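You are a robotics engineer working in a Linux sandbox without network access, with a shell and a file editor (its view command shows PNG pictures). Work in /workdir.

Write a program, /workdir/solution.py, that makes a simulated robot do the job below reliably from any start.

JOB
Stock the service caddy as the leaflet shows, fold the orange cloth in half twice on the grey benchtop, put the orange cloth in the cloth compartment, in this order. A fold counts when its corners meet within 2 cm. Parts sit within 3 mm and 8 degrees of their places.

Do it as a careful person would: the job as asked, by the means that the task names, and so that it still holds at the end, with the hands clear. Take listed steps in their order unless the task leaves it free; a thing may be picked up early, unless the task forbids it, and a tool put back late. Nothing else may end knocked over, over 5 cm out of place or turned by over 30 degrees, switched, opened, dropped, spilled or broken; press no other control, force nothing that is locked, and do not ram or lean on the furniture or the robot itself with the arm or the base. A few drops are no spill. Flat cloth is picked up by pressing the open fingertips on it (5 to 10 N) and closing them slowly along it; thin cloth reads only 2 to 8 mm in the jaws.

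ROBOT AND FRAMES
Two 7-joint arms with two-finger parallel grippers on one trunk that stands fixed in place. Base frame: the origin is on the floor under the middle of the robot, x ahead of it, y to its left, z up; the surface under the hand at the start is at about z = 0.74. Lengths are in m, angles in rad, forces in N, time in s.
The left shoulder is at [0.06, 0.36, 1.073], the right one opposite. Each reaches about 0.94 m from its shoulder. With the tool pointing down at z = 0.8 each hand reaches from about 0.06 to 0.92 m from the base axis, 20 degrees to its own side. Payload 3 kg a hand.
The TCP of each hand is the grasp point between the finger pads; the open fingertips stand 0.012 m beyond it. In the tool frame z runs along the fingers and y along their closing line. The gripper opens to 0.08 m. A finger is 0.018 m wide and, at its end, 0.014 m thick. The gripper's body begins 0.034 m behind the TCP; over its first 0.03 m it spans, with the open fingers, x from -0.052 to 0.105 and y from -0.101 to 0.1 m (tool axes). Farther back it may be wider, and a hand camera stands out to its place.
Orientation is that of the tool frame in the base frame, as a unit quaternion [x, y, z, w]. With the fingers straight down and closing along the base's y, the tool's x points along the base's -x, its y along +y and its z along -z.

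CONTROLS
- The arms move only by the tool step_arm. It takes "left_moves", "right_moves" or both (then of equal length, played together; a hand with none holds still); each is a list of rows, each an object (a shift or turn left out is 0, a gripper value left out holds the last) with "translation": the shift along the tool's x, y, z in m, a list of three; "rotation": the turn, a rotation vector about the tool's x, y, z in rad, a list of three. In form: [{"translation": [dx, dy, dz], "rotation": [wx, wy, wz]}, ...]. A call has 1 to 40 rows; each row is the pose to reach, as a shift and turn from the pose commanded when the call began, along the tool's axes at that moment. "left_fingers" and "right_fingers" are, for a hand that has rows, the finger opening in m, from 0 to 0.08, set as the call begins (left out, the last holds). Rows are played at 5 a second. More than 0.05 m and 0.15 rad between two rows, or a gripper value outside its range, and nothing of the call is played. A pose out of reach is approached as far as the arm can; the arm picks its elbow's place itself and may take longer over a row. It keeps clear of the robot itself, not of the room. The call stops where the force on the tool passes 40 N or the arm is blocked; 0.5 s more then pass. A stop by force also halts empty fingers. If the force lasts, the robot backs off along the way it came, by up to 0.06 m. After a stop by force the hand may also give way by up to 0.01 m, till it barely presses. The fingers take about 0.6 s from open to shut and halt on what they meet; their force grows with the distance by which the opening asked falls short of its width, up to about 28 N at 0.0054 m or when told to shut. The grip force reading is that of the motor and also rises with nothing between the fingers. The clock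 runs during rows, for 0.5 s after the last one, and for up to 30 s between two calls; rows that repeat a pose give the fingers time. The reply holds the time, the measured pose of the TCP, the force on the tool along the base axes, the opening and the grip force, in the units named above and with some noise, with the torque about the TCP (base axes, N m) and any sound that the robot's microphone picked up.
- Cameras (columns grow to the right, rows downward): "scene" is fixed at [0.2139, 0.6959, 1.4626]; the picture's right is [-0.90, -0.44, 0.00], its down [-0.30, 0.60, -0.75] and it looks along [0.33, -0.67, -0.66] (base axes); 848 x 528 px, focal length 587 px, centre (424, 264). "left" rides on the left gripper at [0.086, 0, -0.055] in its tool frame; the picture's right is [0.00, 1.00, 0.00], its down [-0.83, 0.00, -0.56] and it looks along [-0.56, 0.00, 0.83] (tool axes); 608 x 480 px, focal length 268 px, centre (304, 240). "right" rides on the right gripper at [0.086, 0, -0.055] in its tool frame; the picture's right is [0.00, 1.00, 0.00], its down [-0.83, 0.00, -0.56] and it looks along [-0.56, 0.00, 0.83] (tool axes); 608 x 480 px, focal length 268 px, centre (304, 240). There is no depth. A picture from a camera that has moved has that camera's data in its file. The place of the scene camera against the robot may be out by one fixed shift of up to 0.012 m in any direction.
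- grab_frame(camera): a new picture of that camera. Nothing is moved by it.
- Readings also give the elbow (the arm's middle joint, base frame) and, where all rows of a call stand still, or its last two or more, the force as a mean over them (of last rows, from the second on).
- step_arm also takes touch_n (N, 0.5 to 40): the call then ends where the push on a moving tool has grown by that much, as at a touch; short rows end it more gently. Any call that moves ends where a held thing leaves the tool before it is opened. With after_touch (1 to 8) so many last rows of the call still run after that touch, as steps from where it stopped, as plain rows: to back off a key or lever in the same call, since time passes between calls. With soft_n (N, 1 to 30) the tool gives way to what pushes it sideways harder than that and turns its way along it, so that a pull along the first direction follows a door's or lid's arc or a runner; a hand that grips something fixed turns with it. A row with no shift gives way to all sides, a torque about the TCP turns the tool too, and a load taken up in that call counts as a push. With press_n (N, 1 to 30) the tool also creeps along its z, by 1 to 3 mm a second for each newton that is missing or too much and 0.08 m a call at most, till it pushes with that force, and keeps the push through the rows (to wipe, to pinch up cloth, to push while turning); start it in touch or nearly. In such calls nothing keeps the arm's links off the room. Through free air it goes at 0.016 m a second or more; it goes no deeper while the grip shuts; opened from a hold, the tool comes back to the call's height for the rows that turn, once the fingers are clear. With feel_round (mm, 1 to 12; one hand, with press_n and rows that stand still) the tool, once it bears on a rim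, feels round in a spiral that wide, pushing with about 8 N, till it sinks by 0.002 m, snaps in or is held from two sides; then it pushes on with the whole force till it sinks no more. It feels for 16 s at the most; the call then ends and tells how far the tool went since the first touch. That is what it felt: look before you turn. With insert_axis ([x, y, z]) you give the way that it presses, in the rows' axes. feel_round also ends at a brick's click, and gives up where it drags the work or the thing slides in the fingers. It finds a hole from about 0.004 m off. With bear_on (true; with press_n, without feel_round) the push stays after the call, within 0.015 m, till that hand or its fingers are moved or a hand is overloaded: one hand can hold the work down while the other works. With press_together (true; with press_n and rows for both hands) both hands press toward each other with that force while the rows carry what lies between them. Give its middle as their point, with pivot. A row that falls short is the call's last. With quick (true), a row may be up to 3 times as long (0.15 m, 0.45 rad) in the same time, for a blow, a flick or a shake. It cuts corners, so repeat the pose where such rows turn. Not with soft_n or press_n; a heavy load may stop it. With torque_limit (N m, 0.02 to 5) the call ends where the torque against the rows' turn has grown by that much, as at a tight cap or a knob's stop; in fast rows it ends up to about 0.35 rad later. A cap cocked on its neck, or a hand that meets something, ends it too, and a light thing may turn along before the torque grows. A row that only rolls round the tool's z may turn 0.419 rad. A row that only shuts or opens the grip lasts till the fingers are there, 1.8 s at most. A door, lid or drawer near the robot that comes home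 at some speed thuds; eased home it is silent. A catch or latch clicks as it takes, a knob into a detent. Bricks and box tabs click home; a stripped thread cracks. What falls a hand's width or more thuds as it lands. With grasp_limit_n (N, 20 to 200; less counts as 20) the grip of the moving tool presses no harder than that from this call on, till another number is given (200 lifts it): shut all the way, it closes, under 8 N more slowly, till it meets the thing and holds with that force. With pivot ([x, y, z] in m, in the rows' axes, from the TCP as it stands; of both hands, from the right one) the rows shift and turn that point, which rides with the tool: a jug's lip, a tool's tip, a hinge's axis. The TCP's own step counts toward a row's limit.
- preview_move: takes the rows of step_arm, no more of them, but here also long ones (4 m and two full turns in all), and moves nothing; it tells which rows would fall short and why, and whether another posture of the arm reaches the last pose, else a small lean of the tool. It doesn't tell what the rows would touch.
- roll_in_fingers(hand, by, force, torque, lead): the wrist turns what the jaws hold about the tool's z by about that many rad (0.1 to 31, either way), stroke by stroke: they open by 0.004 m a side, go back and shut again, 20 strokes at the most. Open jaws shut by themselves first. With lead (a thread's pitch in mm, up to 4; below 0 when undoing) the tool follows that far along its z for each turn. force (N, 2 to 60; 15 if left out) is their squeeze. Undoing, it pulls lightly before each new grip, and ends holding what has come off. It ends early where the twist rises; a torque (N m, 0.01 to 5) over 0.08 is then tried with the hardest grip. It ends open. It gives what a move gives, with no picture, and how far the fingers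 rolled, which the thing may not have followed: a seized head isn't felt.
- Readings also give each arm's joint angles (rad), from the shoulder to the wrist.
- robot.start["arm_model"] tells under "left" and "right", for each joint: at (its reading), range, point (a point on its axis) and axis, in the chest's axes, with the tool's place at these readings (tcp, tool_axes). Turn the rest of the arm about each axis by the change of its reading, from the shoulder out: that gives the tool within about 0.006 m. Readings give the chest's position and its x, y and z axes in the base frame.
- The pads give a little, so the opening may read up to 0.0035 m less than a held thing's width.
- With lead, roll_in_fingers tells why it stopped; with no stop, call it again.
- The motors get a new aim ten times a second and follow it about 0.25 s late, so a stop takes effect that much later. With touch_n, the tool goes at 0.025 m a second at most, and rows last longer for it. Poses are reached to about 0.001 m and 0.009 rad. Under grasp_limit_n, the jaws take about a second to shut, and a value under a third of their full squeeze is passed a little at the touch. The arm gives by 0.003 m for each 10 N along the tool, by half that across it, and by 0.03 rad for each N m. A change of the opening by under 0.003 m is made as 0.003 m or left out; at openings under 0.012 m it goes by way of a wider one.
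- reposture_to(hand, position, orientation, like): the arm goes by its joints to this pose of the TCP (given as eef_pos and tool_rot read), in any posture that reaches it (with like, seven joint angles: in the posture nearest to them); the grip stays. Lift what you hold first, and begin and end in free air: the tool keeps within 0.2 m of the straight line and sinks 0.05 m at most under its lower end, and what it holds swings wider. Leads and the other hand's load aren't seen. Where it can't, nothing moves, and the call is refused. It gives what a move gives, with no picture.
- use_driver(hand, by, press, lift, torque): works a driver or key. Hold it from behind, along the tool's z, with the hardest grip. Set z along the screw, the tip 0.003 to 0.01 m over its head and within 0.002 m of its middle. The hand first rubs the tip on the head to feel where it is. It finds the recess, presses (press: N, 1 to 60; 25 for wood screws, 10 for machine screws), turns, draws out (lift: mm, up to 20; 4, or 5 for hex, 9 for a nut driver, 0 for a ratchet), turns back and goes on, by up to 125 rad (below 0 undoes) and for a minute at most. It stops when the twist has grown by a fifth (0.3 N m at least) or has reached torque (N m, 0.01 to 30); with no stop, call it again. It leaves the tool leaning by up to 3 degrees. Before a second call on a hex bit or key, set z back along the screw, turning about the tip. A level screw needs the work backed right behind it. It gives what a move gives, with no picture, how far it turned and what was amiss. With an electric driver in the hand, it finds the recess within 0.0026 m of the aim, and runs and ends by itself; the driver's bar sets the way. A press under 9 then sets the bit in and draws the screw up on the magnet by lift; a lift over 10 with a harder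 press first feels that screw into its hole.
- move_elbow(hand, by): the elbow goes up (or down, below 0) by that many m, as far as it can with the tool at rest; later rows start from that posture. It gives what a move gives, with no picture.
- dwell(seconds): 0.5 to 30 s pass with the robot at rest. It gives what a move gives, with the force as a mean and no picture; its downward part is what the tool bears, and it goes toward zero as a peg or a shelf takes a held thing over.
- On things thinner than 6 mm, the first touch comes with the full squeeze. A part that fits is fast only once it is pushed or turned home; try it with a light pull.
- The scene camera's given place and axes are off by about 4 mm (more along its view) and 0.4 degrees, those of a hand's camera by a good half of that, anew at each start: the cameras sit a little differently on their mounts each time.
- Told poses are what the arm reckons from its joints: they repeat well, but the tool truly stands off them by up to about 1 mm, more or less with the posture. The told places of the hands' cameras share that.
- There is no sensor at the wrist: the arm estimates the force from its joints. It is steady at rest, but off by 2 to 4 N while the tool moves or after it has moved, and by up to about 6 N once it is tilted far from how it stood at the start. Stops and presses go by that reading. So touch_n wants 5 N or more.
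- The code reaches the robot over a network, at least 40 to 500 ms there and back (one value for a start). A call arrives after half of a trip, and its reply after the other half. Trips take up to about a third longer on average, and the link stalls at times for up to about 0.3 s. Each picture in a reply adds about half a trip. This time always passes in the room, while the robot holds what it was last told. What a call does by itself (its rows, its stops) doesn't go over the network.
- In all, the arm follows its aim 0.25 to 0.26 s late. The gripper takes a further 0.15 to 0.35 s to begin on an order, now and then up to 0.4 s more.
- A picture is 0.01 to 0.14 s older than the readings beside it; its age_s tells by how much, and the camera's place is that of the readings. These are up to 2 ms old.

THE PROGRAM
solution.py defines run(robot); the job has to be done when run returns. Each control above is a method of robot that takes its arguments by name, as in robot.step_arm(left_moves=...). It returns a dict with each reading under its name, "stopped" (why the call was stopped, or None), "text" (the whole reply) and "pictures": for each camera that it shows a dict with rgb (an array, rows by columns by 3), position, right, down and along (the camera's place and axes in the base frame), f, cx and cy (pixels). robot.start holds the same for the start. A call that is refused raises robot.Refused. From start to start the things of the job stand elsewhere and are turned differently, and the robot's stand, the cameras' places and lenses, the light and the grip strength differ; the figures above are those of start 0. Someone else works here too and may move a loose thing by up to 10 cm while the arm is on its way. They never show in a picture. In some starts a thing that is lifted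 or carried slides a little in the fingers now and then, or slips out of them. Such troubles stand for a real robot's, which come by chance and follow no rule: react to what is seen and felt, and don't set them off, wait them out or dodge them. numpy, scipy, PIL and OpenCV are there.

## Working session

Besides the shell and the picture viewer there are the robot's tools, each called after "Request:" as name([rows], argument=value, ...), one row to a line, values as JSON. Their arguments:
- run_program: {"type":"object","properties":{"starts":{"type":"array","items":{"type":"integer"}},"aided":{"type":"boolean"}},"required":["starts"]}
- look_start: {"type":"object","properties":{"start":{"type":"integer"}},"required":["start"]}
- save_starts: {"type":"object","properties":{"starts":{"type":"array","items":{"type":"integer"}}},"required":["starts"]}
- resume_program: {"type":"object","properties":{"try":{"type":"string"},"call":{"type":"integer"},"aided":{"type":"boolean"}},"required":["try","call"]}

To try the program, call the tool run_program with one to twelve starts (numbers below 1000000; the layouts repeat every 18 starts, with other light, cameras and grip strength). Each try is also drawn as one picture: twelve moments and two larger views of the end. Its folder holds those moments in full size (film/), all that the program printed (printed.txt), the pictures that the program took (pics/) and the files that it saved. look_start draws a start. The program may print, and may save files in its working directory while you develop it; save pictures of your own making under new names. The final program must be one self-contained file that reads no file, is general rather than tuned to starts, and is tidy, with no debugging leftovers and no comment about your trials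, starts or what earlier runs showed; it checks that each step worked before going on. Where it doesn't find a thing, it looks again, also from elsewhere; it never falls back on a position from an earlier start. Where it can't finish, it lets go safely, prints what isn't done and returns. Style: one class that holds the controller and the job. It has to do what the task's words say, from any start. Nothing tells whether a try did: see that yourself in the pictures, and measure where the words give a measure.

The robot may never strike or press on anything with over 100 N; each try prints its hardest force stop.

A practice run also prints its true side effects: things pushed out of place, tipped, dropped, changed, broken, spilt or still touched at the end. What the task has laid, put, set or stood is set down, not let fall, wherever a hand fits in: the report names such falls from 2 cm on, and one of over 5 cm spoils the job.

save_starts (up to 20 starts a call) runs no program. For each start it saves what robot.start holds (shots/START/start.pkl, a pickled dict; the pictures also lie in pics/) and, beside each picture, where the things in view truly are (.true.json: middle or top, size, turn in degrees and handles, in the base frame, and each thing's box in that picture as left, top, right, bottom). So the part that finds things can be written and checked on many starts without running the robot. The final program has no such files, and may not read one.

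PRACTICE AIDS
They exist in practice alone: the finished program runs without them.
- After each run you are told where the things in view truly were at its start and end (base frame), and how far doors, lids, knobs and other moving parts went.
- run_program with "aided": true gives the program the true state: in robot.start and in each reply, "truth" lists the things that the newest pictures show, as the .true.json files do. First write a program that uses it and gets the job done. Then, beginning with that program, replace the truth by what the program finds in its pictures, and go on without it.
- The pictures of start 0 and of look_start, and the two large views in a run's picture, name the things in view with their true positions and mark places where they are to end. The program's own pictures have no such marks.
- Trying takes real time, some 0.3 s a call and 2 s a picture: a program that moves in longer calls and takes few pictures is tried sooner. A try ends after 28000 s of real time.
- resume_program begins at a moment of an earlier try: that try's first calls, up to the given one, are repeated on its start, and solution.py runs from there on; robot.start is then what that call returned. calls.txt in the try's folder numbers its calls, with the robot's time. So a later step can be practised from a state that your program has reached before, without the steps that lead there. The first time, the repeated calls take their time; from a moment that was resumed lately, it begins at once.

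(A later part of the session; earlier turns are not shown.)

```bash
mkdir -p /workdir/dev; cd /workdir; cat > dev/base.py <<'EOF'
import numpy as np, cv2, math
from scipy.spatial.transform import Rotation as Rot

DOWN = np.array([[-1., 0, 0], [0, 1, 0], [0, 0, -1]])
def rz(a): return Rot.from_rotvec([0, 0, a]).as_matrix()
def tool(yaw=0., pitch=0., roll=0.):
    """pitch>0: fingers lean forward (away from camera side); pitch=-0.596: camera straight down"""
    return rz(yaw) @ Rot.from_rotvec([0, -pitch, 0]).as_matrix() @ Rot.from_rotvec([roll, 0, 0]).as_matrix() @ DOWN

class Base:
    def __init__(s, robot):
        s.robot = robot; s.last = robot.start; s.n = 0
    def pos(s, h): return np.array(s.last[h + '_eef_pos'])
    def rot(s, h): return Rot.from_quat(s.last[h + '_tool_rot']).as_matrix()
    def rows(s, h, way, n=None, step=0.045, turn=0.14):
        p0, R0 = s.pos(h), s.rot(h); out = []; p, R = p0, R0
        for k, (q, Q) in enumerate(way):
            q = np.array(q, float); Q = R if Q is None else Q
            w = Rot.from_matrix(R.T @ Q).as_rotvec()
            m = n[k] if n else max(1, math.ceil(max(np.linalg.norm(q - p) / step, np.linalg.norm(w) / turn)))
            for i in range(1, m + 1):
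                pi = p + (q - p) * i / m; Ri = R @ Rot.from_rotvec(w * i / m).as_matrix()
                out.append({'translation': (R0.T @ (pi - p0)).tolist(), 'rotation': Rot.from_matrix(R0.T @ Ri).as_rotvec().tolist()})
            p, R = q, Q
        return out
    def call(s, **kw):
        s.last = s.robot.step_arm(**kw)
        if s.last['stopped']: print('STOP', s.last['stopped'])
        return s.last
    def move(s, h, p, R=None, grip=None, step=0.045, **kw):
        if grip is not None: kw[h + '_fingers'] = grip
        while True:
            rows = s.rows(h, [(p, R)], step=step)
            r = s.call(**{h + '_moves': rows[:40]}, **kw)
            if len(rows) <= 40 or r['stopped']: return r
    def both(s, pl, Rl, pr, Rr, step=0.045, **kw):
        n = max(len(s.rows('left', [(pl, Rl)], step=step)), len(s.rows('right', [(pr, Rr)], step=step)))
        while True:
            r = s.call(left_moves=s.rows('left', [(pl, Rl)], [n])[:40], right_moves=s.rows('right', [(pr, Rr)], [n])[:40], **kw)
            n -= 40
            if n <= 0 or r['stopped']: return r
    def grip(s, h, w, n=4, **kw):
        return s.call(**{h + '_moves': [{}] * n, h + '_fingers': w}, **kw)
    def shot(s, cam):
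        r = s.robot.grab_frame(camera=cam); s.shot_reply = r
        return r['pictures'][cam]
EOF
cat > solution.py <<'EOF'
import sys, os, time
sys.path.insert(0, '/workdir/dev')
print(os.getcwd(), os.listdir('.'), os.path.exists('/workdir/dev'))
from base import *
def run(robot):
    b = Base(robot)
    print([k for k in dir(robot) if not k.startswith('_')])
    print(robot.start.get('truth'))
    t=time.time()
    r = b.move('right', [0.60, -0.35, 0.92], tool(0, -0.5)); print(time.time()-t, r['text'], list(r), list(r['pictures']))
    b.shot('right'); print(time.time()-t, b.shot_reply['text'], list(b.shot_reply))
    b.move('right', [0.70, -0.353, 0.83], tool(0, -0.5)); b.shot('right')
    b.move('right', [0.60, -0.35, 0.95], tool(0, 0))
    for y in (0.13, 0.02, -0.09):
        for x, z in ((0.69, 0.97), (0.64, 0.90)):
            b.move('left', [x, y, z], tool(0, 0.3)); b.shot('left'); print(b.last['left_eef_pos'], b.last['t'], time.time()-t)
EOF
```

```text
(no output)
```

Request:
run_program(starts=[0], aided=true)

```text
start 0: the program ran to its end; ended at 18 s after 17 calls; force stops 0; side effects: none; picture: runs/002_start0/film.png
truly, at the start (base frame, m): white cleaner bottle middle [0.739, 0.281, 0.776], turned -87.0 degrees; black battery pack middle [0.481, 0.226, 0.769], turned -85.0 degrees; green screw tube middle [0.579, 0.274, 0.769], turned -154.0 degrees; brown oil bottle middle [0.428, 0.224, 0.77], turned -32.0 degrees; yellow grease pot middle [0.646, 0.203, 0.76], turned 83.0 degrees; purple fuse box middle [0.45, 0.021, 0.76], turned -17.0 degrees; blue servo tester middle [0.528, 0.068, 0.767], turned 132.0 degrees; red horn box middle [0.642, 0.092, 0.761], turned 133.0 degrees; orange cloth middle [0.563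, -0.093, 0.757], its own corners [[0.652, -0.069, 0.741], [0.584, -0.129, 0.74], [0.512, -0.116, 0.777], [0.596, -0.027, 0.746]], 22% lying open; grey benchtop top [0.642, -0.075, 0.74], turned -90.0 degrees; cloth compartment top [0.496, -0.353, 0.744], turned -90.0 degrees; service caddy middle [0.555, -0.353, 0.752], turned -90.0 degrees; service caddy leaflet middle [0.8, -0.012, 0.873], turned -92.0 degrees
truly, at the end (base frame, m): white cleaner bottle middle [0.739, 0.281, 0.776], turned -87.0 degrees; black battery pack middle [0.481, 0.226, 0.769], turned -85.0 degrees; green screw tube middle [0.579, 0.274, 0.769], turned -154.0 degrees; brown oil bottle middle [0.428, 0.224, 0.77], turned -32.0 degrees; yellow grease pot middle [0.646, 0.203, 0.76], turned 83.0 degrees; purple fuse box middle [0.45, 0.021, 0.76], turned -17.0 degrees; blue servo tester middle [0.528, 0.068, 0.767], turned 132.0 degrees; red horn box middle [0.642, 0.092, 0.761], turned 133.0 degrees; orange cloth middle [0.563, -0.093, 0.757], its own corners [[0.652, -0.069, 0.741], [0.584, -0.129, 0.74], [0.512, -0.116, 0.777], [0.596, -0.027, 0.746]], 22% lying open; grey benchtop top [0.642, -0.075, 0.74], turned -90.0 degrees; cloth compartment top [0.496, -0.353, 0.744], turned -90.0 degrees; service caddy leaflet middle [0.8, -0.012, 0.873], turned -92.0 degrees; service caddy middle [0.555, -0.353, 0.752], turned -90.0 degrees; white basket middle [0.565, -0.73, 0.78], turned 0.0 degrees
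[0.642, 0.092, 0.761], 'size': [0.028, 0.024, 0.042], 'yaw': 133.0, 'tilt': 0, 'foot_top_z': [0.74, 0.782]}, {'name': 'orange cloth', 'centre': [0.563, -0.093, 0.757], 'corners': [[0.503, -0.148, 0.753], [0.557, -0.18, 0.758], [0.652, -0.069, 0.741], [0.558, 0.013, 0.747]], 'top_z': 0.796, 'own_corners': [[0.652, -0.069, 0.741], [0.584, -0.129, 0.74], [0.512, -0.116, 0.777], [0.596, -0.027, 0.746]], 'lies_open': 0.22}, {'name': 'grey benchtop', 'top': [0.642, -0.075, 0.74], 'size': [0.82, 0.565], 'yaw': -90.0}, {'name': 'cloth compartment', 'top': [0.496, -0.353, 0.744], 'size': [0.192, 0.19], 'yaw': -90.0}, {'name': 'service caddy', 'centre': [0.555, -0.353, 0.752], 'size': [0.2, 0.316, 0.024], 'yaw': -90.0, 'tilt': 0, 'foot_top_z': [0.74, 0.764]}, {'name': 'service caddy leaflet', 'centre': [0.8, -0.012, 0.873], 'size': [0.42, 0.193, 0.265], 'yaw': -92.0, 'tilt': 0, 'foot_top_z': [0.74, 1.005]}]
0.8077681064605713 t: 1.6
left_eef_pos: [0.618, 0.2062, 1.0882]
left_tool_rot: [0.001, 1.0, 0.0, 0.0]
left_force: [0.2, 0.0, 1.0]
left_ft_torque: [-0.06, 0.08, -0.08]
left_grip_width: 0.08
left_finger_force: 0.1
left_joint angles: [0.192, 0.082, 0.079, 1.922, -0.007, 1.138, 0.272]
left_elbow: [0.165, 0.333, 1.381]
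right_eef_pos: [0.6005, -0.35, 0.921]
right_tool_rot: [0.001, 0.969, 0.0, -0.246]
right_force: [1.4, -4.4, -0.4]
right_ft_torque: [0.63, 0.21, -0.15]
right_grip_width: 0.08
right_finger_force: 0.2
right_joint angles: [0.049, 0.45, -0.037, 1.799, 0.023, 1.391, 0.002]
right_elbow: [0.2721, -0.3529, 1.3219]
right joints allow a turn about the tool's z of: [2.618, -3.84]
chest position: [-0.0002, 0.0003, 1.0731]
chest axes: [[1.0, 0.0, 0.0002], [0.0, 1.0, -0.0003], [-0.0002, 0.0003, 1.0]] ['stopped', 'text', 't', 'left_eef_pos', 'left_tool_rot', 'left_force', 'left_ft_torque', 'left_grip_width', 'left_finger_force', 'left_joint angles', 'left_elbow', 'right_eef_pos', 'right_tool_rot', 'right_force', 'right_ft_torque', 'right_grip_width', 'right_finger_force', 'right_joint angles', 'right_elbow', "right joints allow a turn about the tool's z of", 'chest position', 'chest axes', 'truth', 'pictures'] []
1.4543325901031494 taken ['stopped', 'text', 'taken', 'truth', 'pictures']
[0.6899, 0.1301, 0.9707] 8.1 5.591383218765259
[0.6402, 0.1304, 0.8999] 10.4 7.229036808013916
[0.6905, 0.0204, 0.9689] 12.4 8.83774995803833
[0.64, 0.0193, 0.9006] 14.0 10.00409197807312
[0.6896, -0.0895, 0.9701] 16.0 11.468871831893921
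[0.6408, -0.0901, 0.9002] 17.6 13.128802061080933
```

```bash
cd /workdir; ls -R runs/002_start0; head -c 600 runs/002_start0/printed.txt; cat runs/002_start0/calls.txt | cut -c1-200; cat runs/002_start0/pics/*.json | head -c 600
```

```text
runs/002_start0:
calls.txt
film
film.png
pics
printed.txt
solution.py

runs/002_start0/film:
00_0s.png
01_0s.png
02_6s.png
03_6s.png
04_6s.png
05_12s.png
06_12s.png
07_18s.png
08_18s.png
09_18s.png
10_18s.png
11_18s.png

runs/002_start0/pics:
000_left.json
000_left.png
000_right.json
000_right.png
000_scene.json
000_scene.png
002_right.json
002_right.png
004_right.json
004_right.png
008_left.json
008_left.png
010_left.json
010_left.png
013_left.json
013_left.png
015_left.json
015_left.png
017_left.json
017_left.png
020_left.json
020_left.png
/workdir/runs/002_start0 ['.link', 'solution.py', 'printed.txt', 'pics'] True
['Refused', 'start']
[{'name': 'white cleaner bottle', 'centre': [0.739, 0.281, 0.776], 'size': [0.028, 0.028, 0.072], 'yaw': -87.0, 'tilt': 0, 'foot_top_z': [0.74, 0.812]}, {'name': 'black battery pack', 'centre': [0.481, 0.226, 0.769], 'size': [0.03, 0.016, 0.059], 'yaw': -85.0, 'tilt': 0, 'foot_top_z': [0.74, 0.799]}, {'name': 'green screw tube', 'centre': [0.579, 0.274, 0.769], 'size': [0.022, 0.022, 0.058], 'yaw': -154.0, 'tilt': 0, 'foot_top_z': [0.74, 0.798]}, {'name': 'brown oil bottle', 'centre': [0.428, 0.21 1.6 s step_arm
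2 1.9 s grab_frame
3 3.5 s step_arm
4 4.0 s grab_frame
5 5.8 s step_arm
6 8.1 s step_arm
7 8.4 s grab_frame
8 10.4 s step_arm
9 10.7 s grab_frame
10 12.4 s step_arm
11 12.7 s grab_frame
12 14.0 s step_arm
13 14.3 s grab_frame
14 16.0 s step_arm
15 16.3 s grab_frame
16 17.6 s step_arm
17 17.8 s grab_frame
{"position": [0.5341, 0.2061, 1.1419], "right": [0.0005, 1.0, -0.0008], "down": [0.8274, 0.0, 0.5617], "along": [0.5617, -0.001, -0.8274], "f": 268.4, "cx": 304.0, "cy": 240.0, "age_s": 0.049}{"position": [0.4865, -0.1843, 1.0561], "right": [-0.0006, 1.0, -0.0007], "down": [0.8275, 0.001, 0.5614], "along": [0.5614, -0.0002, -0.8275], "f": 268.4, "cx": 304.0, "cy": 240.0, "age_s": 0.022}{"position": [0.2139, 0.6959, 1.4626], "right": [-0.8958, -0.4444, 0.0], "down": [-0.2954, 0.5956, -0.747], "along": [0.3319, -0.6692, -0.6648], "f": 586.8, "cx": 424.0, "cy": 264.0, "age_s": 0.021}{"position": 
```

```bash
cd /workdir; cat > dev/mont.py <<'EOF'
import sys
from PIL import Image, ImageDraw
# usage: mont.py out cols scale files...
out, cols, sc = sys.argv[1], int(sys.argv[2]), float(sys.argv[3])
fs = sys.argv[4:]
ims = [Image.open(f).convert('RGB') for f in fs]
ims = [i.resize((int(i.width*sc), int(i.height*sc)), Image.LANCZOS) for i in ims]
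w = max(i.width for i in ims); h = max(i.height for i in ims)
W = Image.new('RGB', (w*cols, h*((len(ims)+cols-1)//cols)))
for k, i in enumerate(ims):
    ImageDraw.Draw(i).text((3,3), '/'.join(fs[k].split('/')[-3:]).replace('pics/',''), fill=(255,255,0))
    W.paste(i, (w*(k%cols), h*(k//cols)))
W.save(out)
EOF
python3 -c "
from PIL import Image
fs=['008','010','013','015','017','020']
W=Image.new('RGB',(608*3,960))
for k,f in enumerate(fs):
    W.paste(Image.open(f'runs/002_start0/pics/{f}_left.png').rotate(180),(608*(k//2),480*(k%2)))
W.save('/tmp/a.png')
W=Image.new('RGB',(912*2,720))
for k,f in enumerate(['002','004']):
    W.paste(Image.open(f'runs/002_start0/pics/{f}_right.png').rotate(180).resize((912,720),Image.LANCZOS),(912*k,0))
W.save('/tmp/b.png')
"
```

```text
(no output)
```

View /tmp/a.png

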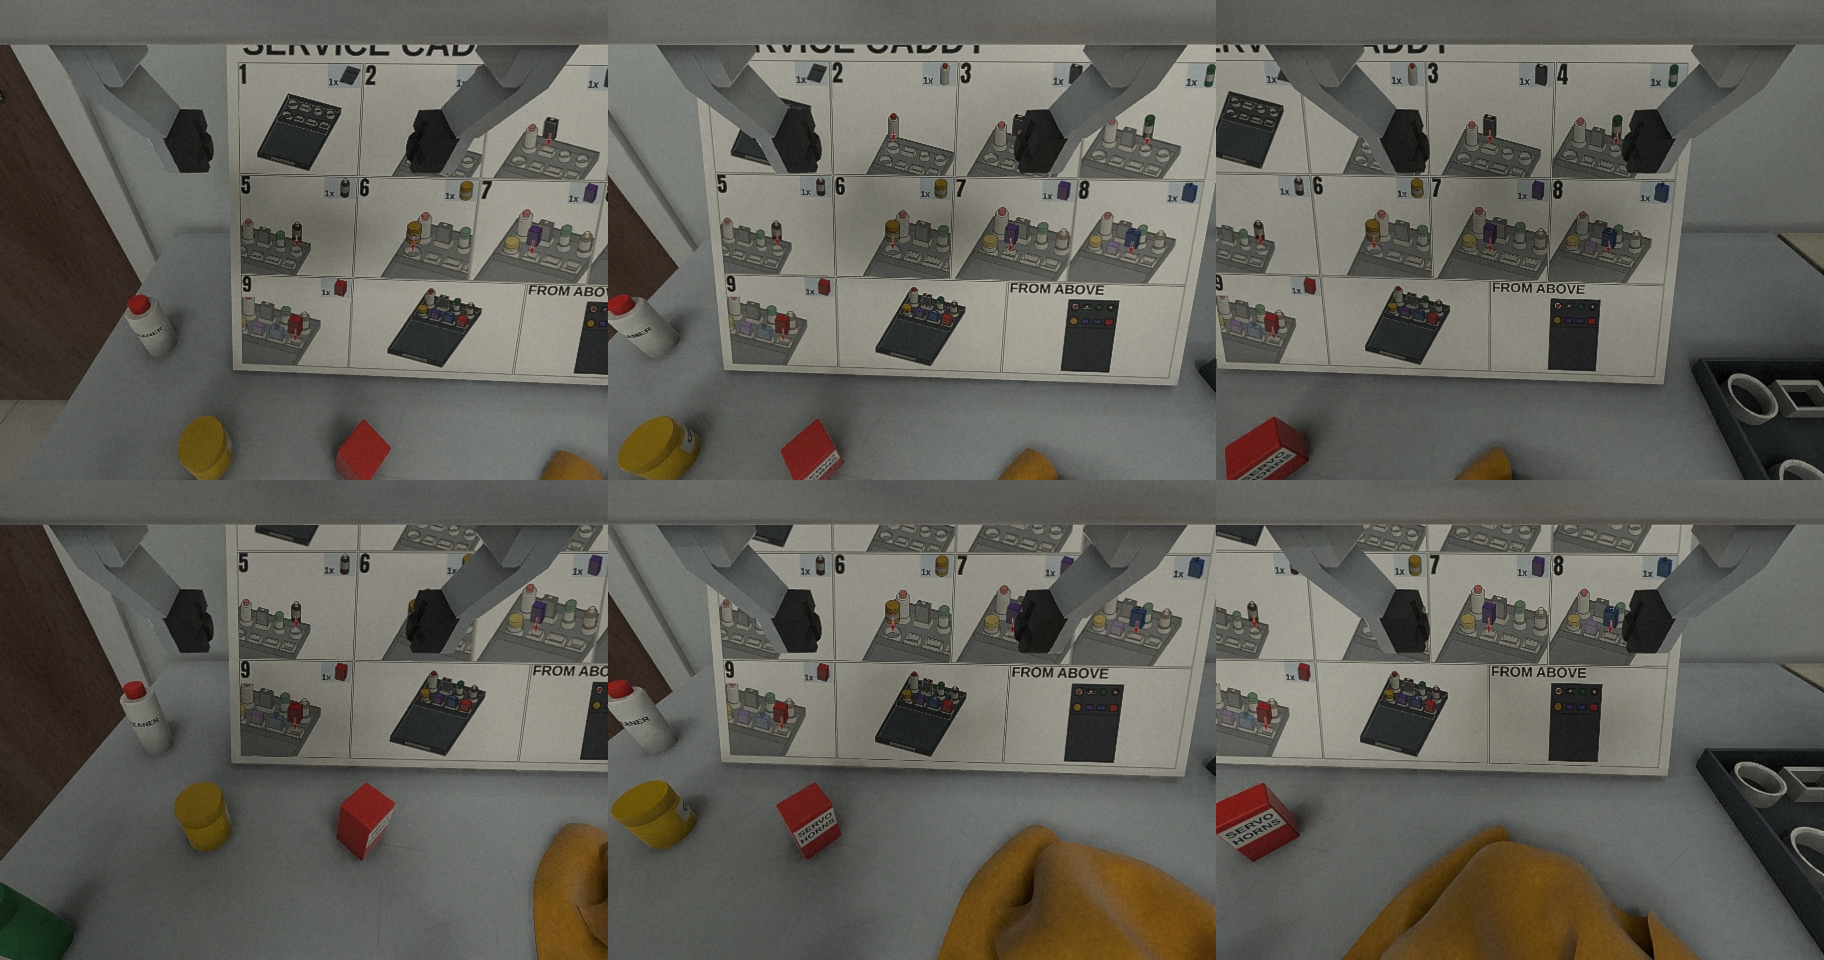

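View /tmp/b.png

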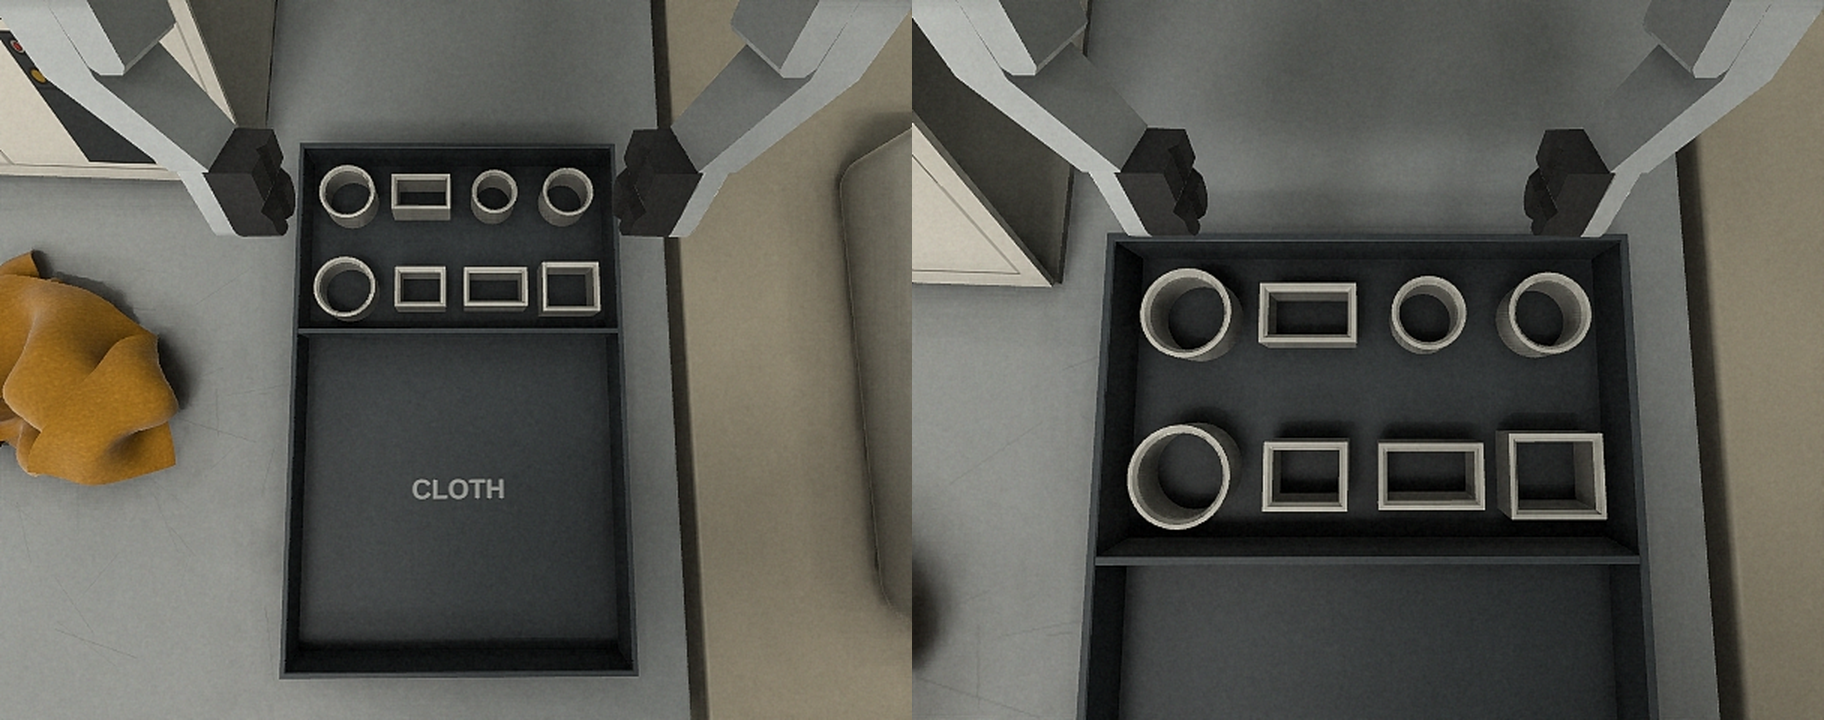

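```bash
cd /workdir; cat > solution.py <<'EOF'
import sys, os, time
sys.path.insert(0, '/workdir/dev')
from base import *
def run(robot):
    b = Base(robot)
    t=time.time()
    b.move('right', [0.5, -0.4, 1.0])
    R = tool(-0.035, 0.45)
    up = np.array([0.5,0,0.87]); nrm=np.array([-0.87,0,0.5]); foot=np.array([0.712,-0.012,0.742])
    for y,u in ((0.15,0.22),(0.05,0.22),(-0.05,0.22),(-0.15,0.22),(-0.15,0.14),(-0.05,0.14),(0.05,0.14),(0.15,0.14),(0.15,0.08),(0.0,0.08),(-0.13,0.08)):
        c = foot + up*u + nrm*0.125 + np.array([0.035*y,y,0])
        p = c - R@np.array([0.086,0,-0.055])
        b.move('left', p, R); b.shot('left'); print(b.last['left_eef_pos'], b.last['t'], time.time()-t)
    b.move('left', [0.55,0.25,1.0], tool())
    b.move('right', [0.56,-0.09,0.9], tool())
    b.move('right', [0.56,-0.09,0.76], tool()); print(b.last['text'])
    b.grip('right', 0); print(b.last['text'], time.time()-t)
    b.move('right', [0.5,-0.09,1.15], tool()); print(b.last['text'], time.time()-t)
    b.shot('scene'); print([x for x in b.shot_reply['truth'] if 'orange' in x['name']])
    b.move('left', [0.5,0.15,1.0], tool(-1.57,0.8))
    b.shot('left');b.shot('right'); print(time.time()-t)
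EOF
```

```text
(no output)
```

Request:
run_program(starts=[0], aided=true)

```text
start 0: the program ran to its end; ended at 46 s after 32 calls; force stops 0; side effects: wiper is still touched; picture: runs/003_start0/film.png
truly, at the start (base frame, m): white cleaner bottle middle [0.739, 0.281, 0.776], turned -87.0 degrees; black battery pack middle [0.481, 0.226, 0.769], turned -85.0 degrees; green screw tube middle [0.579, 0.274, 0.769], turned -154.0 degrees; brown oil bottle middle [0.428, 0.224, 0.77], turned -32.0 degrees; yellow grease pot middle [0.646, 0.203, 0.76], turned 83.0 degrees; purple fuse box middle [0.45, 0.021, 0.76], turned -17.0 degrees; blue servo tester middle [0.528, 0.068, 0.767], turned 132.0 degrees; red horn box middle [0.642, 0.092, 0.761], turned 133.0 degrees; orange cloth middle [0.563, -0.093, 0.757], its own corners [[0.652, -0.069, 0.741], [0.584, -0.129, 0.74], [0.512, -0.116, 0.777], [0.596, -0.027, 0.746]], 22% lying open; grey benchtop top [0.642, -0.075, 0.74], turned -90.0 degrees; cloth compartment top [0.496, -0.353, 0.744], turned -90.0 degrees; service caddy middle [0.555, -0.353, 0.752], turned -90.0 degrees; service caddy leaflet middle [0.8, -0.012, 0.873], turned -92.0 degrees
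truly, at the end (base frame, m): white cleaner bottle middle [0.739, 0.281, 0.776], turned -87.0 degrees; black battery pack middle [0.481, 0.226, 0.769], turned -85.0 degrees; green screw tube middle [0.579, 0.274, 0.769], turned -154.0 degrees; brown oil bottle middle [0.428, 0.224, 0.77], turned -32.0 degrees; yellow grease pot middle [0.646, 0.203, 0.76], turned 83.0 degrees; purple fuse box middle [0.45, 0.021, 0.76], turned -17.0 degrees; blue servo tester middle [0.528, 0.068, 0.767], turned 132.0 degrees; red horn box middle [0.642, 0.092, 0.761], turned 133.0 degrees; orange cloth middle [0.504, -0.091, 1.131], its own corners [[0.588, -0.056, 1.109], [0.534, -0.101, 1.115], [0.462, -0.128, 1.154], [0.523, -0.05, 1.105]], 11% lying open; grey benchtop top [0.642, -0.075, 0.74], turned -90.0 degrees; cloth compartment top [0.496, -0.353, 0.744], turned -90.0 degrees; service caddy leaflet middle [0.8, -0.012, 0.873], turned -92.0 degrees
 1.3921]
right_eef_pos: [0.5595, -0.0893, 0.7601]
right_tool_rot: [0.0, 1.0, 0.0, 0.0]
right_force: [0.9, -3.1, 1.1]
right_ft_torque: [0.42, 0.13, 0.28]
right_grip_width: 0.08
right_finger_force: 0.1
right_joint angles: [0.384, 0.614, 0.099, 2.11, -0.141, 0.422, 0.595]
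right_elbow: [0.2878, -0.259, 1.284]
right joints allow a turn about the tool's z of: [2.269, -4.887]
chest position: [-0.0, -0.0, 1.0731]
chest axes: [[1.0, 0.0, 0.0], [0.0, 1.0, 0.0], [0.0, 0.0, 1.0]]
t: 38.3
left_eef_pos: [0.5495, 0.2492, 1.0002]
left_tool_rot: [0.002, 1.0, 0.0, -0.002]
left_force: [-1.3, 0.3, 0.4]
left_mean force: [-1.1, 0.33, 0.51]
left_ft_torque: [0.1, -0.21, -0.08]
left_grip_width: 0.08
left_finger_force: 0.0
left_joint angles: [0.274, -0.044, -0.052, 2.318, -0.002, 0.873, 0.222]
left_elbow: [0.1268, 0.3459, 1.3921]
right_eef_pos: [0.5606, -0.0888, 0.7616]
right_tool_rot: [0.0, 1.0, 0.0, 0.001]
right_force: [0.3, -3.5, 3.6]
right_mean force: [0.71, -3.2, 2.37]
right_ft_torque: [0.44, -0.06, 0.11]
right_grip_width: 0.0045
right_finger_force: 27.8
right_joint angles: [0.384, 0.613, 0.099, 2.108, -0.141, 0.424, 0.595]
right_elbow: [0.2878, -0.259, 1.284]
right joints allow a turn about the tool's z of: [2.269, -4.887]
chest position: [-0.0001, -0.0, 1.0731]
chest axes: [[1.0, 0.0, 0.0001], [0.0, 1.0, 0.0], [-0.0001, 0.0, 1.0]] 59.04986357688904
t: 41.1
left_eef_pos: [0.5494, 0.2491, 1.0002]
left_tool_rot: [0.002, 1.0, 0.0, -0.002]
left_force: [-0.5, 0.4, 0.8]
left_ft_torque: [0.13, -0.14, -0.07]
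left_grip_width: 0.08
left_finger_force: 0.0
left_joint angles: [0.274, -0.044, -0.052, 2.318, -0.002, 0.873, 0.222]
left_elbow: [0.1268, 0.3459, 1.3921]
right_eef_pos: [0.4997, -0.0901, 1.1482]
right_tool_rot: [0.0, 1.0, 0.0, 0.001]
right_force: [0.8, -1.7, -0.1]
right_ft_torque: [0.38, 0.1, 0.04]
right_grip_width: 0.0043
right_finger_force: 28.3
right_joint angles: [0.353, -0.143, 0.187, 2.032, 0.028, 1.25, 0.529]
right_elbow: [0.0879, -0.3332, 1.3972]
right joints allow a turn about the tool's z of: [1.571, -4.189]
chest position: [-0.0001, -0.0, 1.0731]
chest axes: [[1.0, -0.0001, 0.0001], [0.0001, 1.0, 0.0], [-0.0001, 0.0, 1.0]] 77.0665693283081
[{'name': 'orange cloth', 'centre': [0.503, -0.091, 1.131], 'corners': [[0.452, -0.132, 1.128], [0.552, -0.12, 1.154], [0.588, -0.056, 1.109], [0.483, -0.049, 1.104]], 'top_z': 1.173, 'own_corners': [[0.588, -0.056, 1.109], [0.534, -0.101, 1.115], [0.462, -0.128, 1.154], [0.523, -0.051, 1.105]], 'lies_open': 0.11}]
97.57814049720764
```

```bash
cd /workdir; ls runs/003_start0/pics/*.png | tr '\n' ' '; python3 -c "
from PIL import Image
import glob
fs=sorted(glob.glob('runs/003_start0/pics/*_left.png'))[1:12]
W=Image.new('RGB',(400*4,330*3))
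for k,f in enumerate(fs):
    W.paste(Image.open(f).rotate(180).crop((104,70,504,400)),(400*(k%4),330*(k//4)))
W.save('/tmp/a.png')
"; python3 dev/mont.py /tmp/b.png 3 0.8 $(ls runs/003_start0/pics/*.png | tail -3)
```

```text
runs/003_start0/pics/000_left.png runs/003_start0/pics/000_right.png runs/003_start0/pics/000_scene.png runs/003_start0/pics/003_left.png runs/003_start0/pics/006_left.png runs/003_start0/pics/008_left.png runs/003_start0/pics/010_left.png runs/003_start0/pics/013_left.png runs/003_start0/pics/015_left.png runs/003_start0/pics/017_left.png runs/003_start0/pics/020_left.png runs/003_start0/pics/022_left.png runs/003_start0/pics/024_left.png runs/003_start0/pics/027_left.png runs/003_start0/pics/035_scene.png runs/003_start0/pics/037_left.png runs/003_start0/pics/038_right.png 
```

View /tmp/a.png

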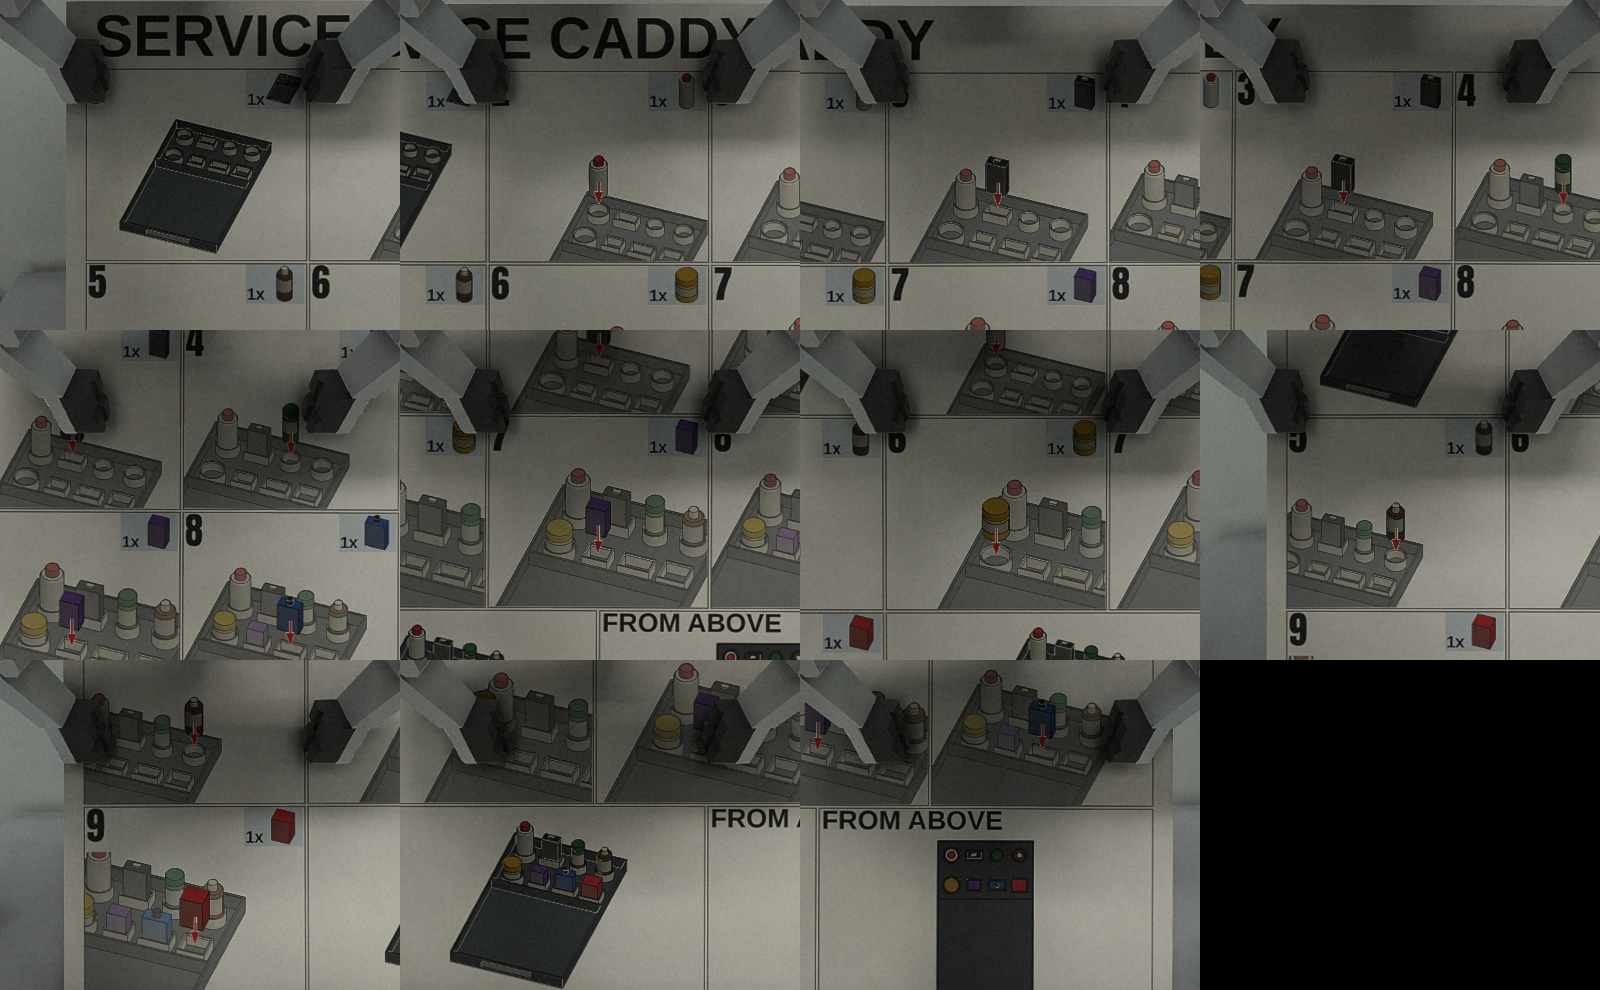

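View /tmp/b.png

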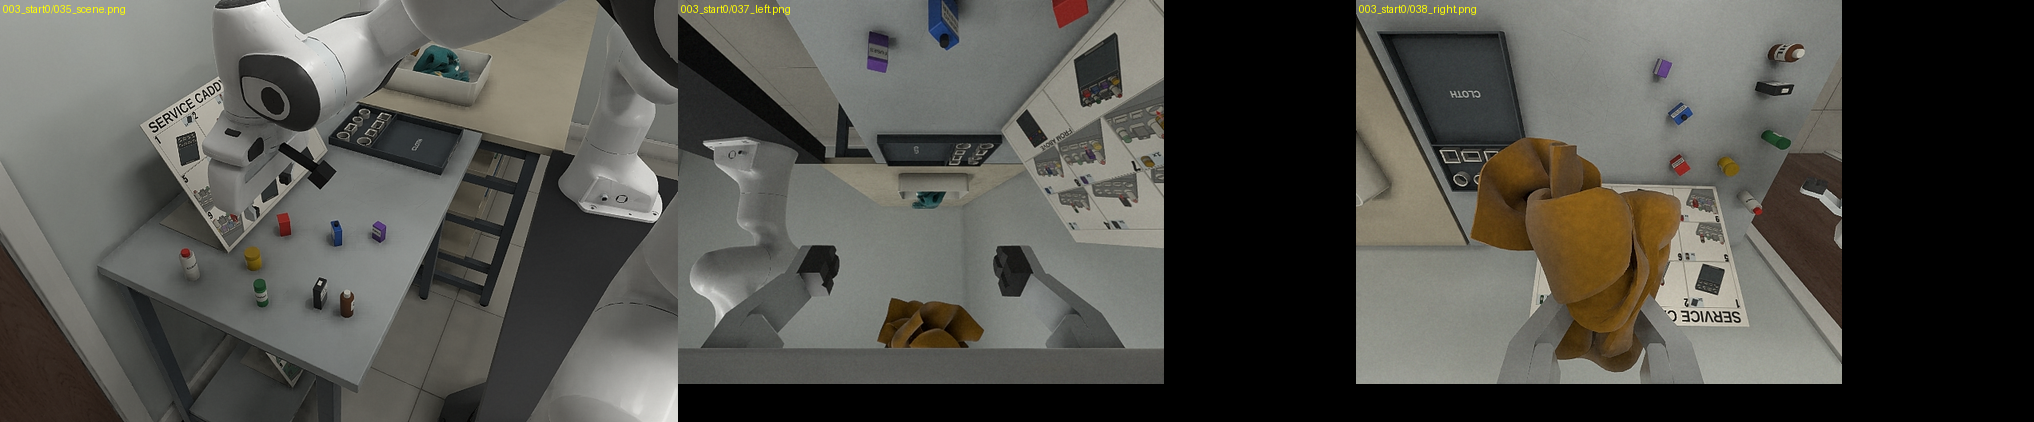

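```bash
cd /workdir; cat > solution.py <<'EOF'
import sys, os, time
sys.path.insert(0, '/workdir/dev')
from base import *
def run(robot):
    b = Base(robot)
    t=time.time(); print('wall', t)
    T={x['name']:x for x in robot.start['truth']}
    def cl():
        c=[x for x in b.shot_reply['truth'] if 'orange' in x['name']]
        print(round(time.time()-t), b.last['t'], c and (c[0]['own_corners'], c[0]['lies_open']))
    C=np.array(T['orange cloth']['own_corners']); m=np.array(T['orange cloth']['centre'])
    bx,by,_=T['grey benchtop']['top']
    k=np.argmax(np.linalg.norm((C-m)[:,:2],axis=1)); c=C[k]; d=(c-m)[:2]; d/=np.linalg.norm(d)
    yaw=(math.atan2(d[1],d[0])+np.pi/2)%np.pi-np.pi/2
    b.both([0.45,0.4,1.05],tool(),[m[0],m[1],0.95],tool(0,-0.4)); b.shot('right'); cl()
    p=c[:2]-d*0.012
    print(k,c,yaw)
    b.move('right',[*p,0.86],tool(yaw),grip=0.04)
    z=max(0.756,c[2]+0.003)
    b.move('right',[*p,z+0.01])
    if z<0.76:
        b.move('right',[*p,0.74],touch_n=5); print(b.last['right_eef_pos'],b.last['right_force'],b.last['t'])
        b.grip('right',0,n=8,press_n=7)
    else:
        b.move('right',[*p,z-0.006]); b.grip('right',0)
    print(b.last['right_eef_pos'],b.last['right_force'],b.last['right_grip_width'],b.last['t'])
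    b.shot('right'); cl()
    H=np.array([bx-0.15,by,1.25])
    b.move('right',[*p,1.0])
    b.both(H+[0,0.3,-0.2],tool(-1.57,0.97),H,tool(-1.2))
    for a in (-1.2,-0.3,0.6,1.5):
        b.move('right',H,tool(a)); b.shot('left'); cl()
    b.shot('scene')
    print(b.last['right_grip_width'],time.time())
EOF
```

```text
(no output)
```

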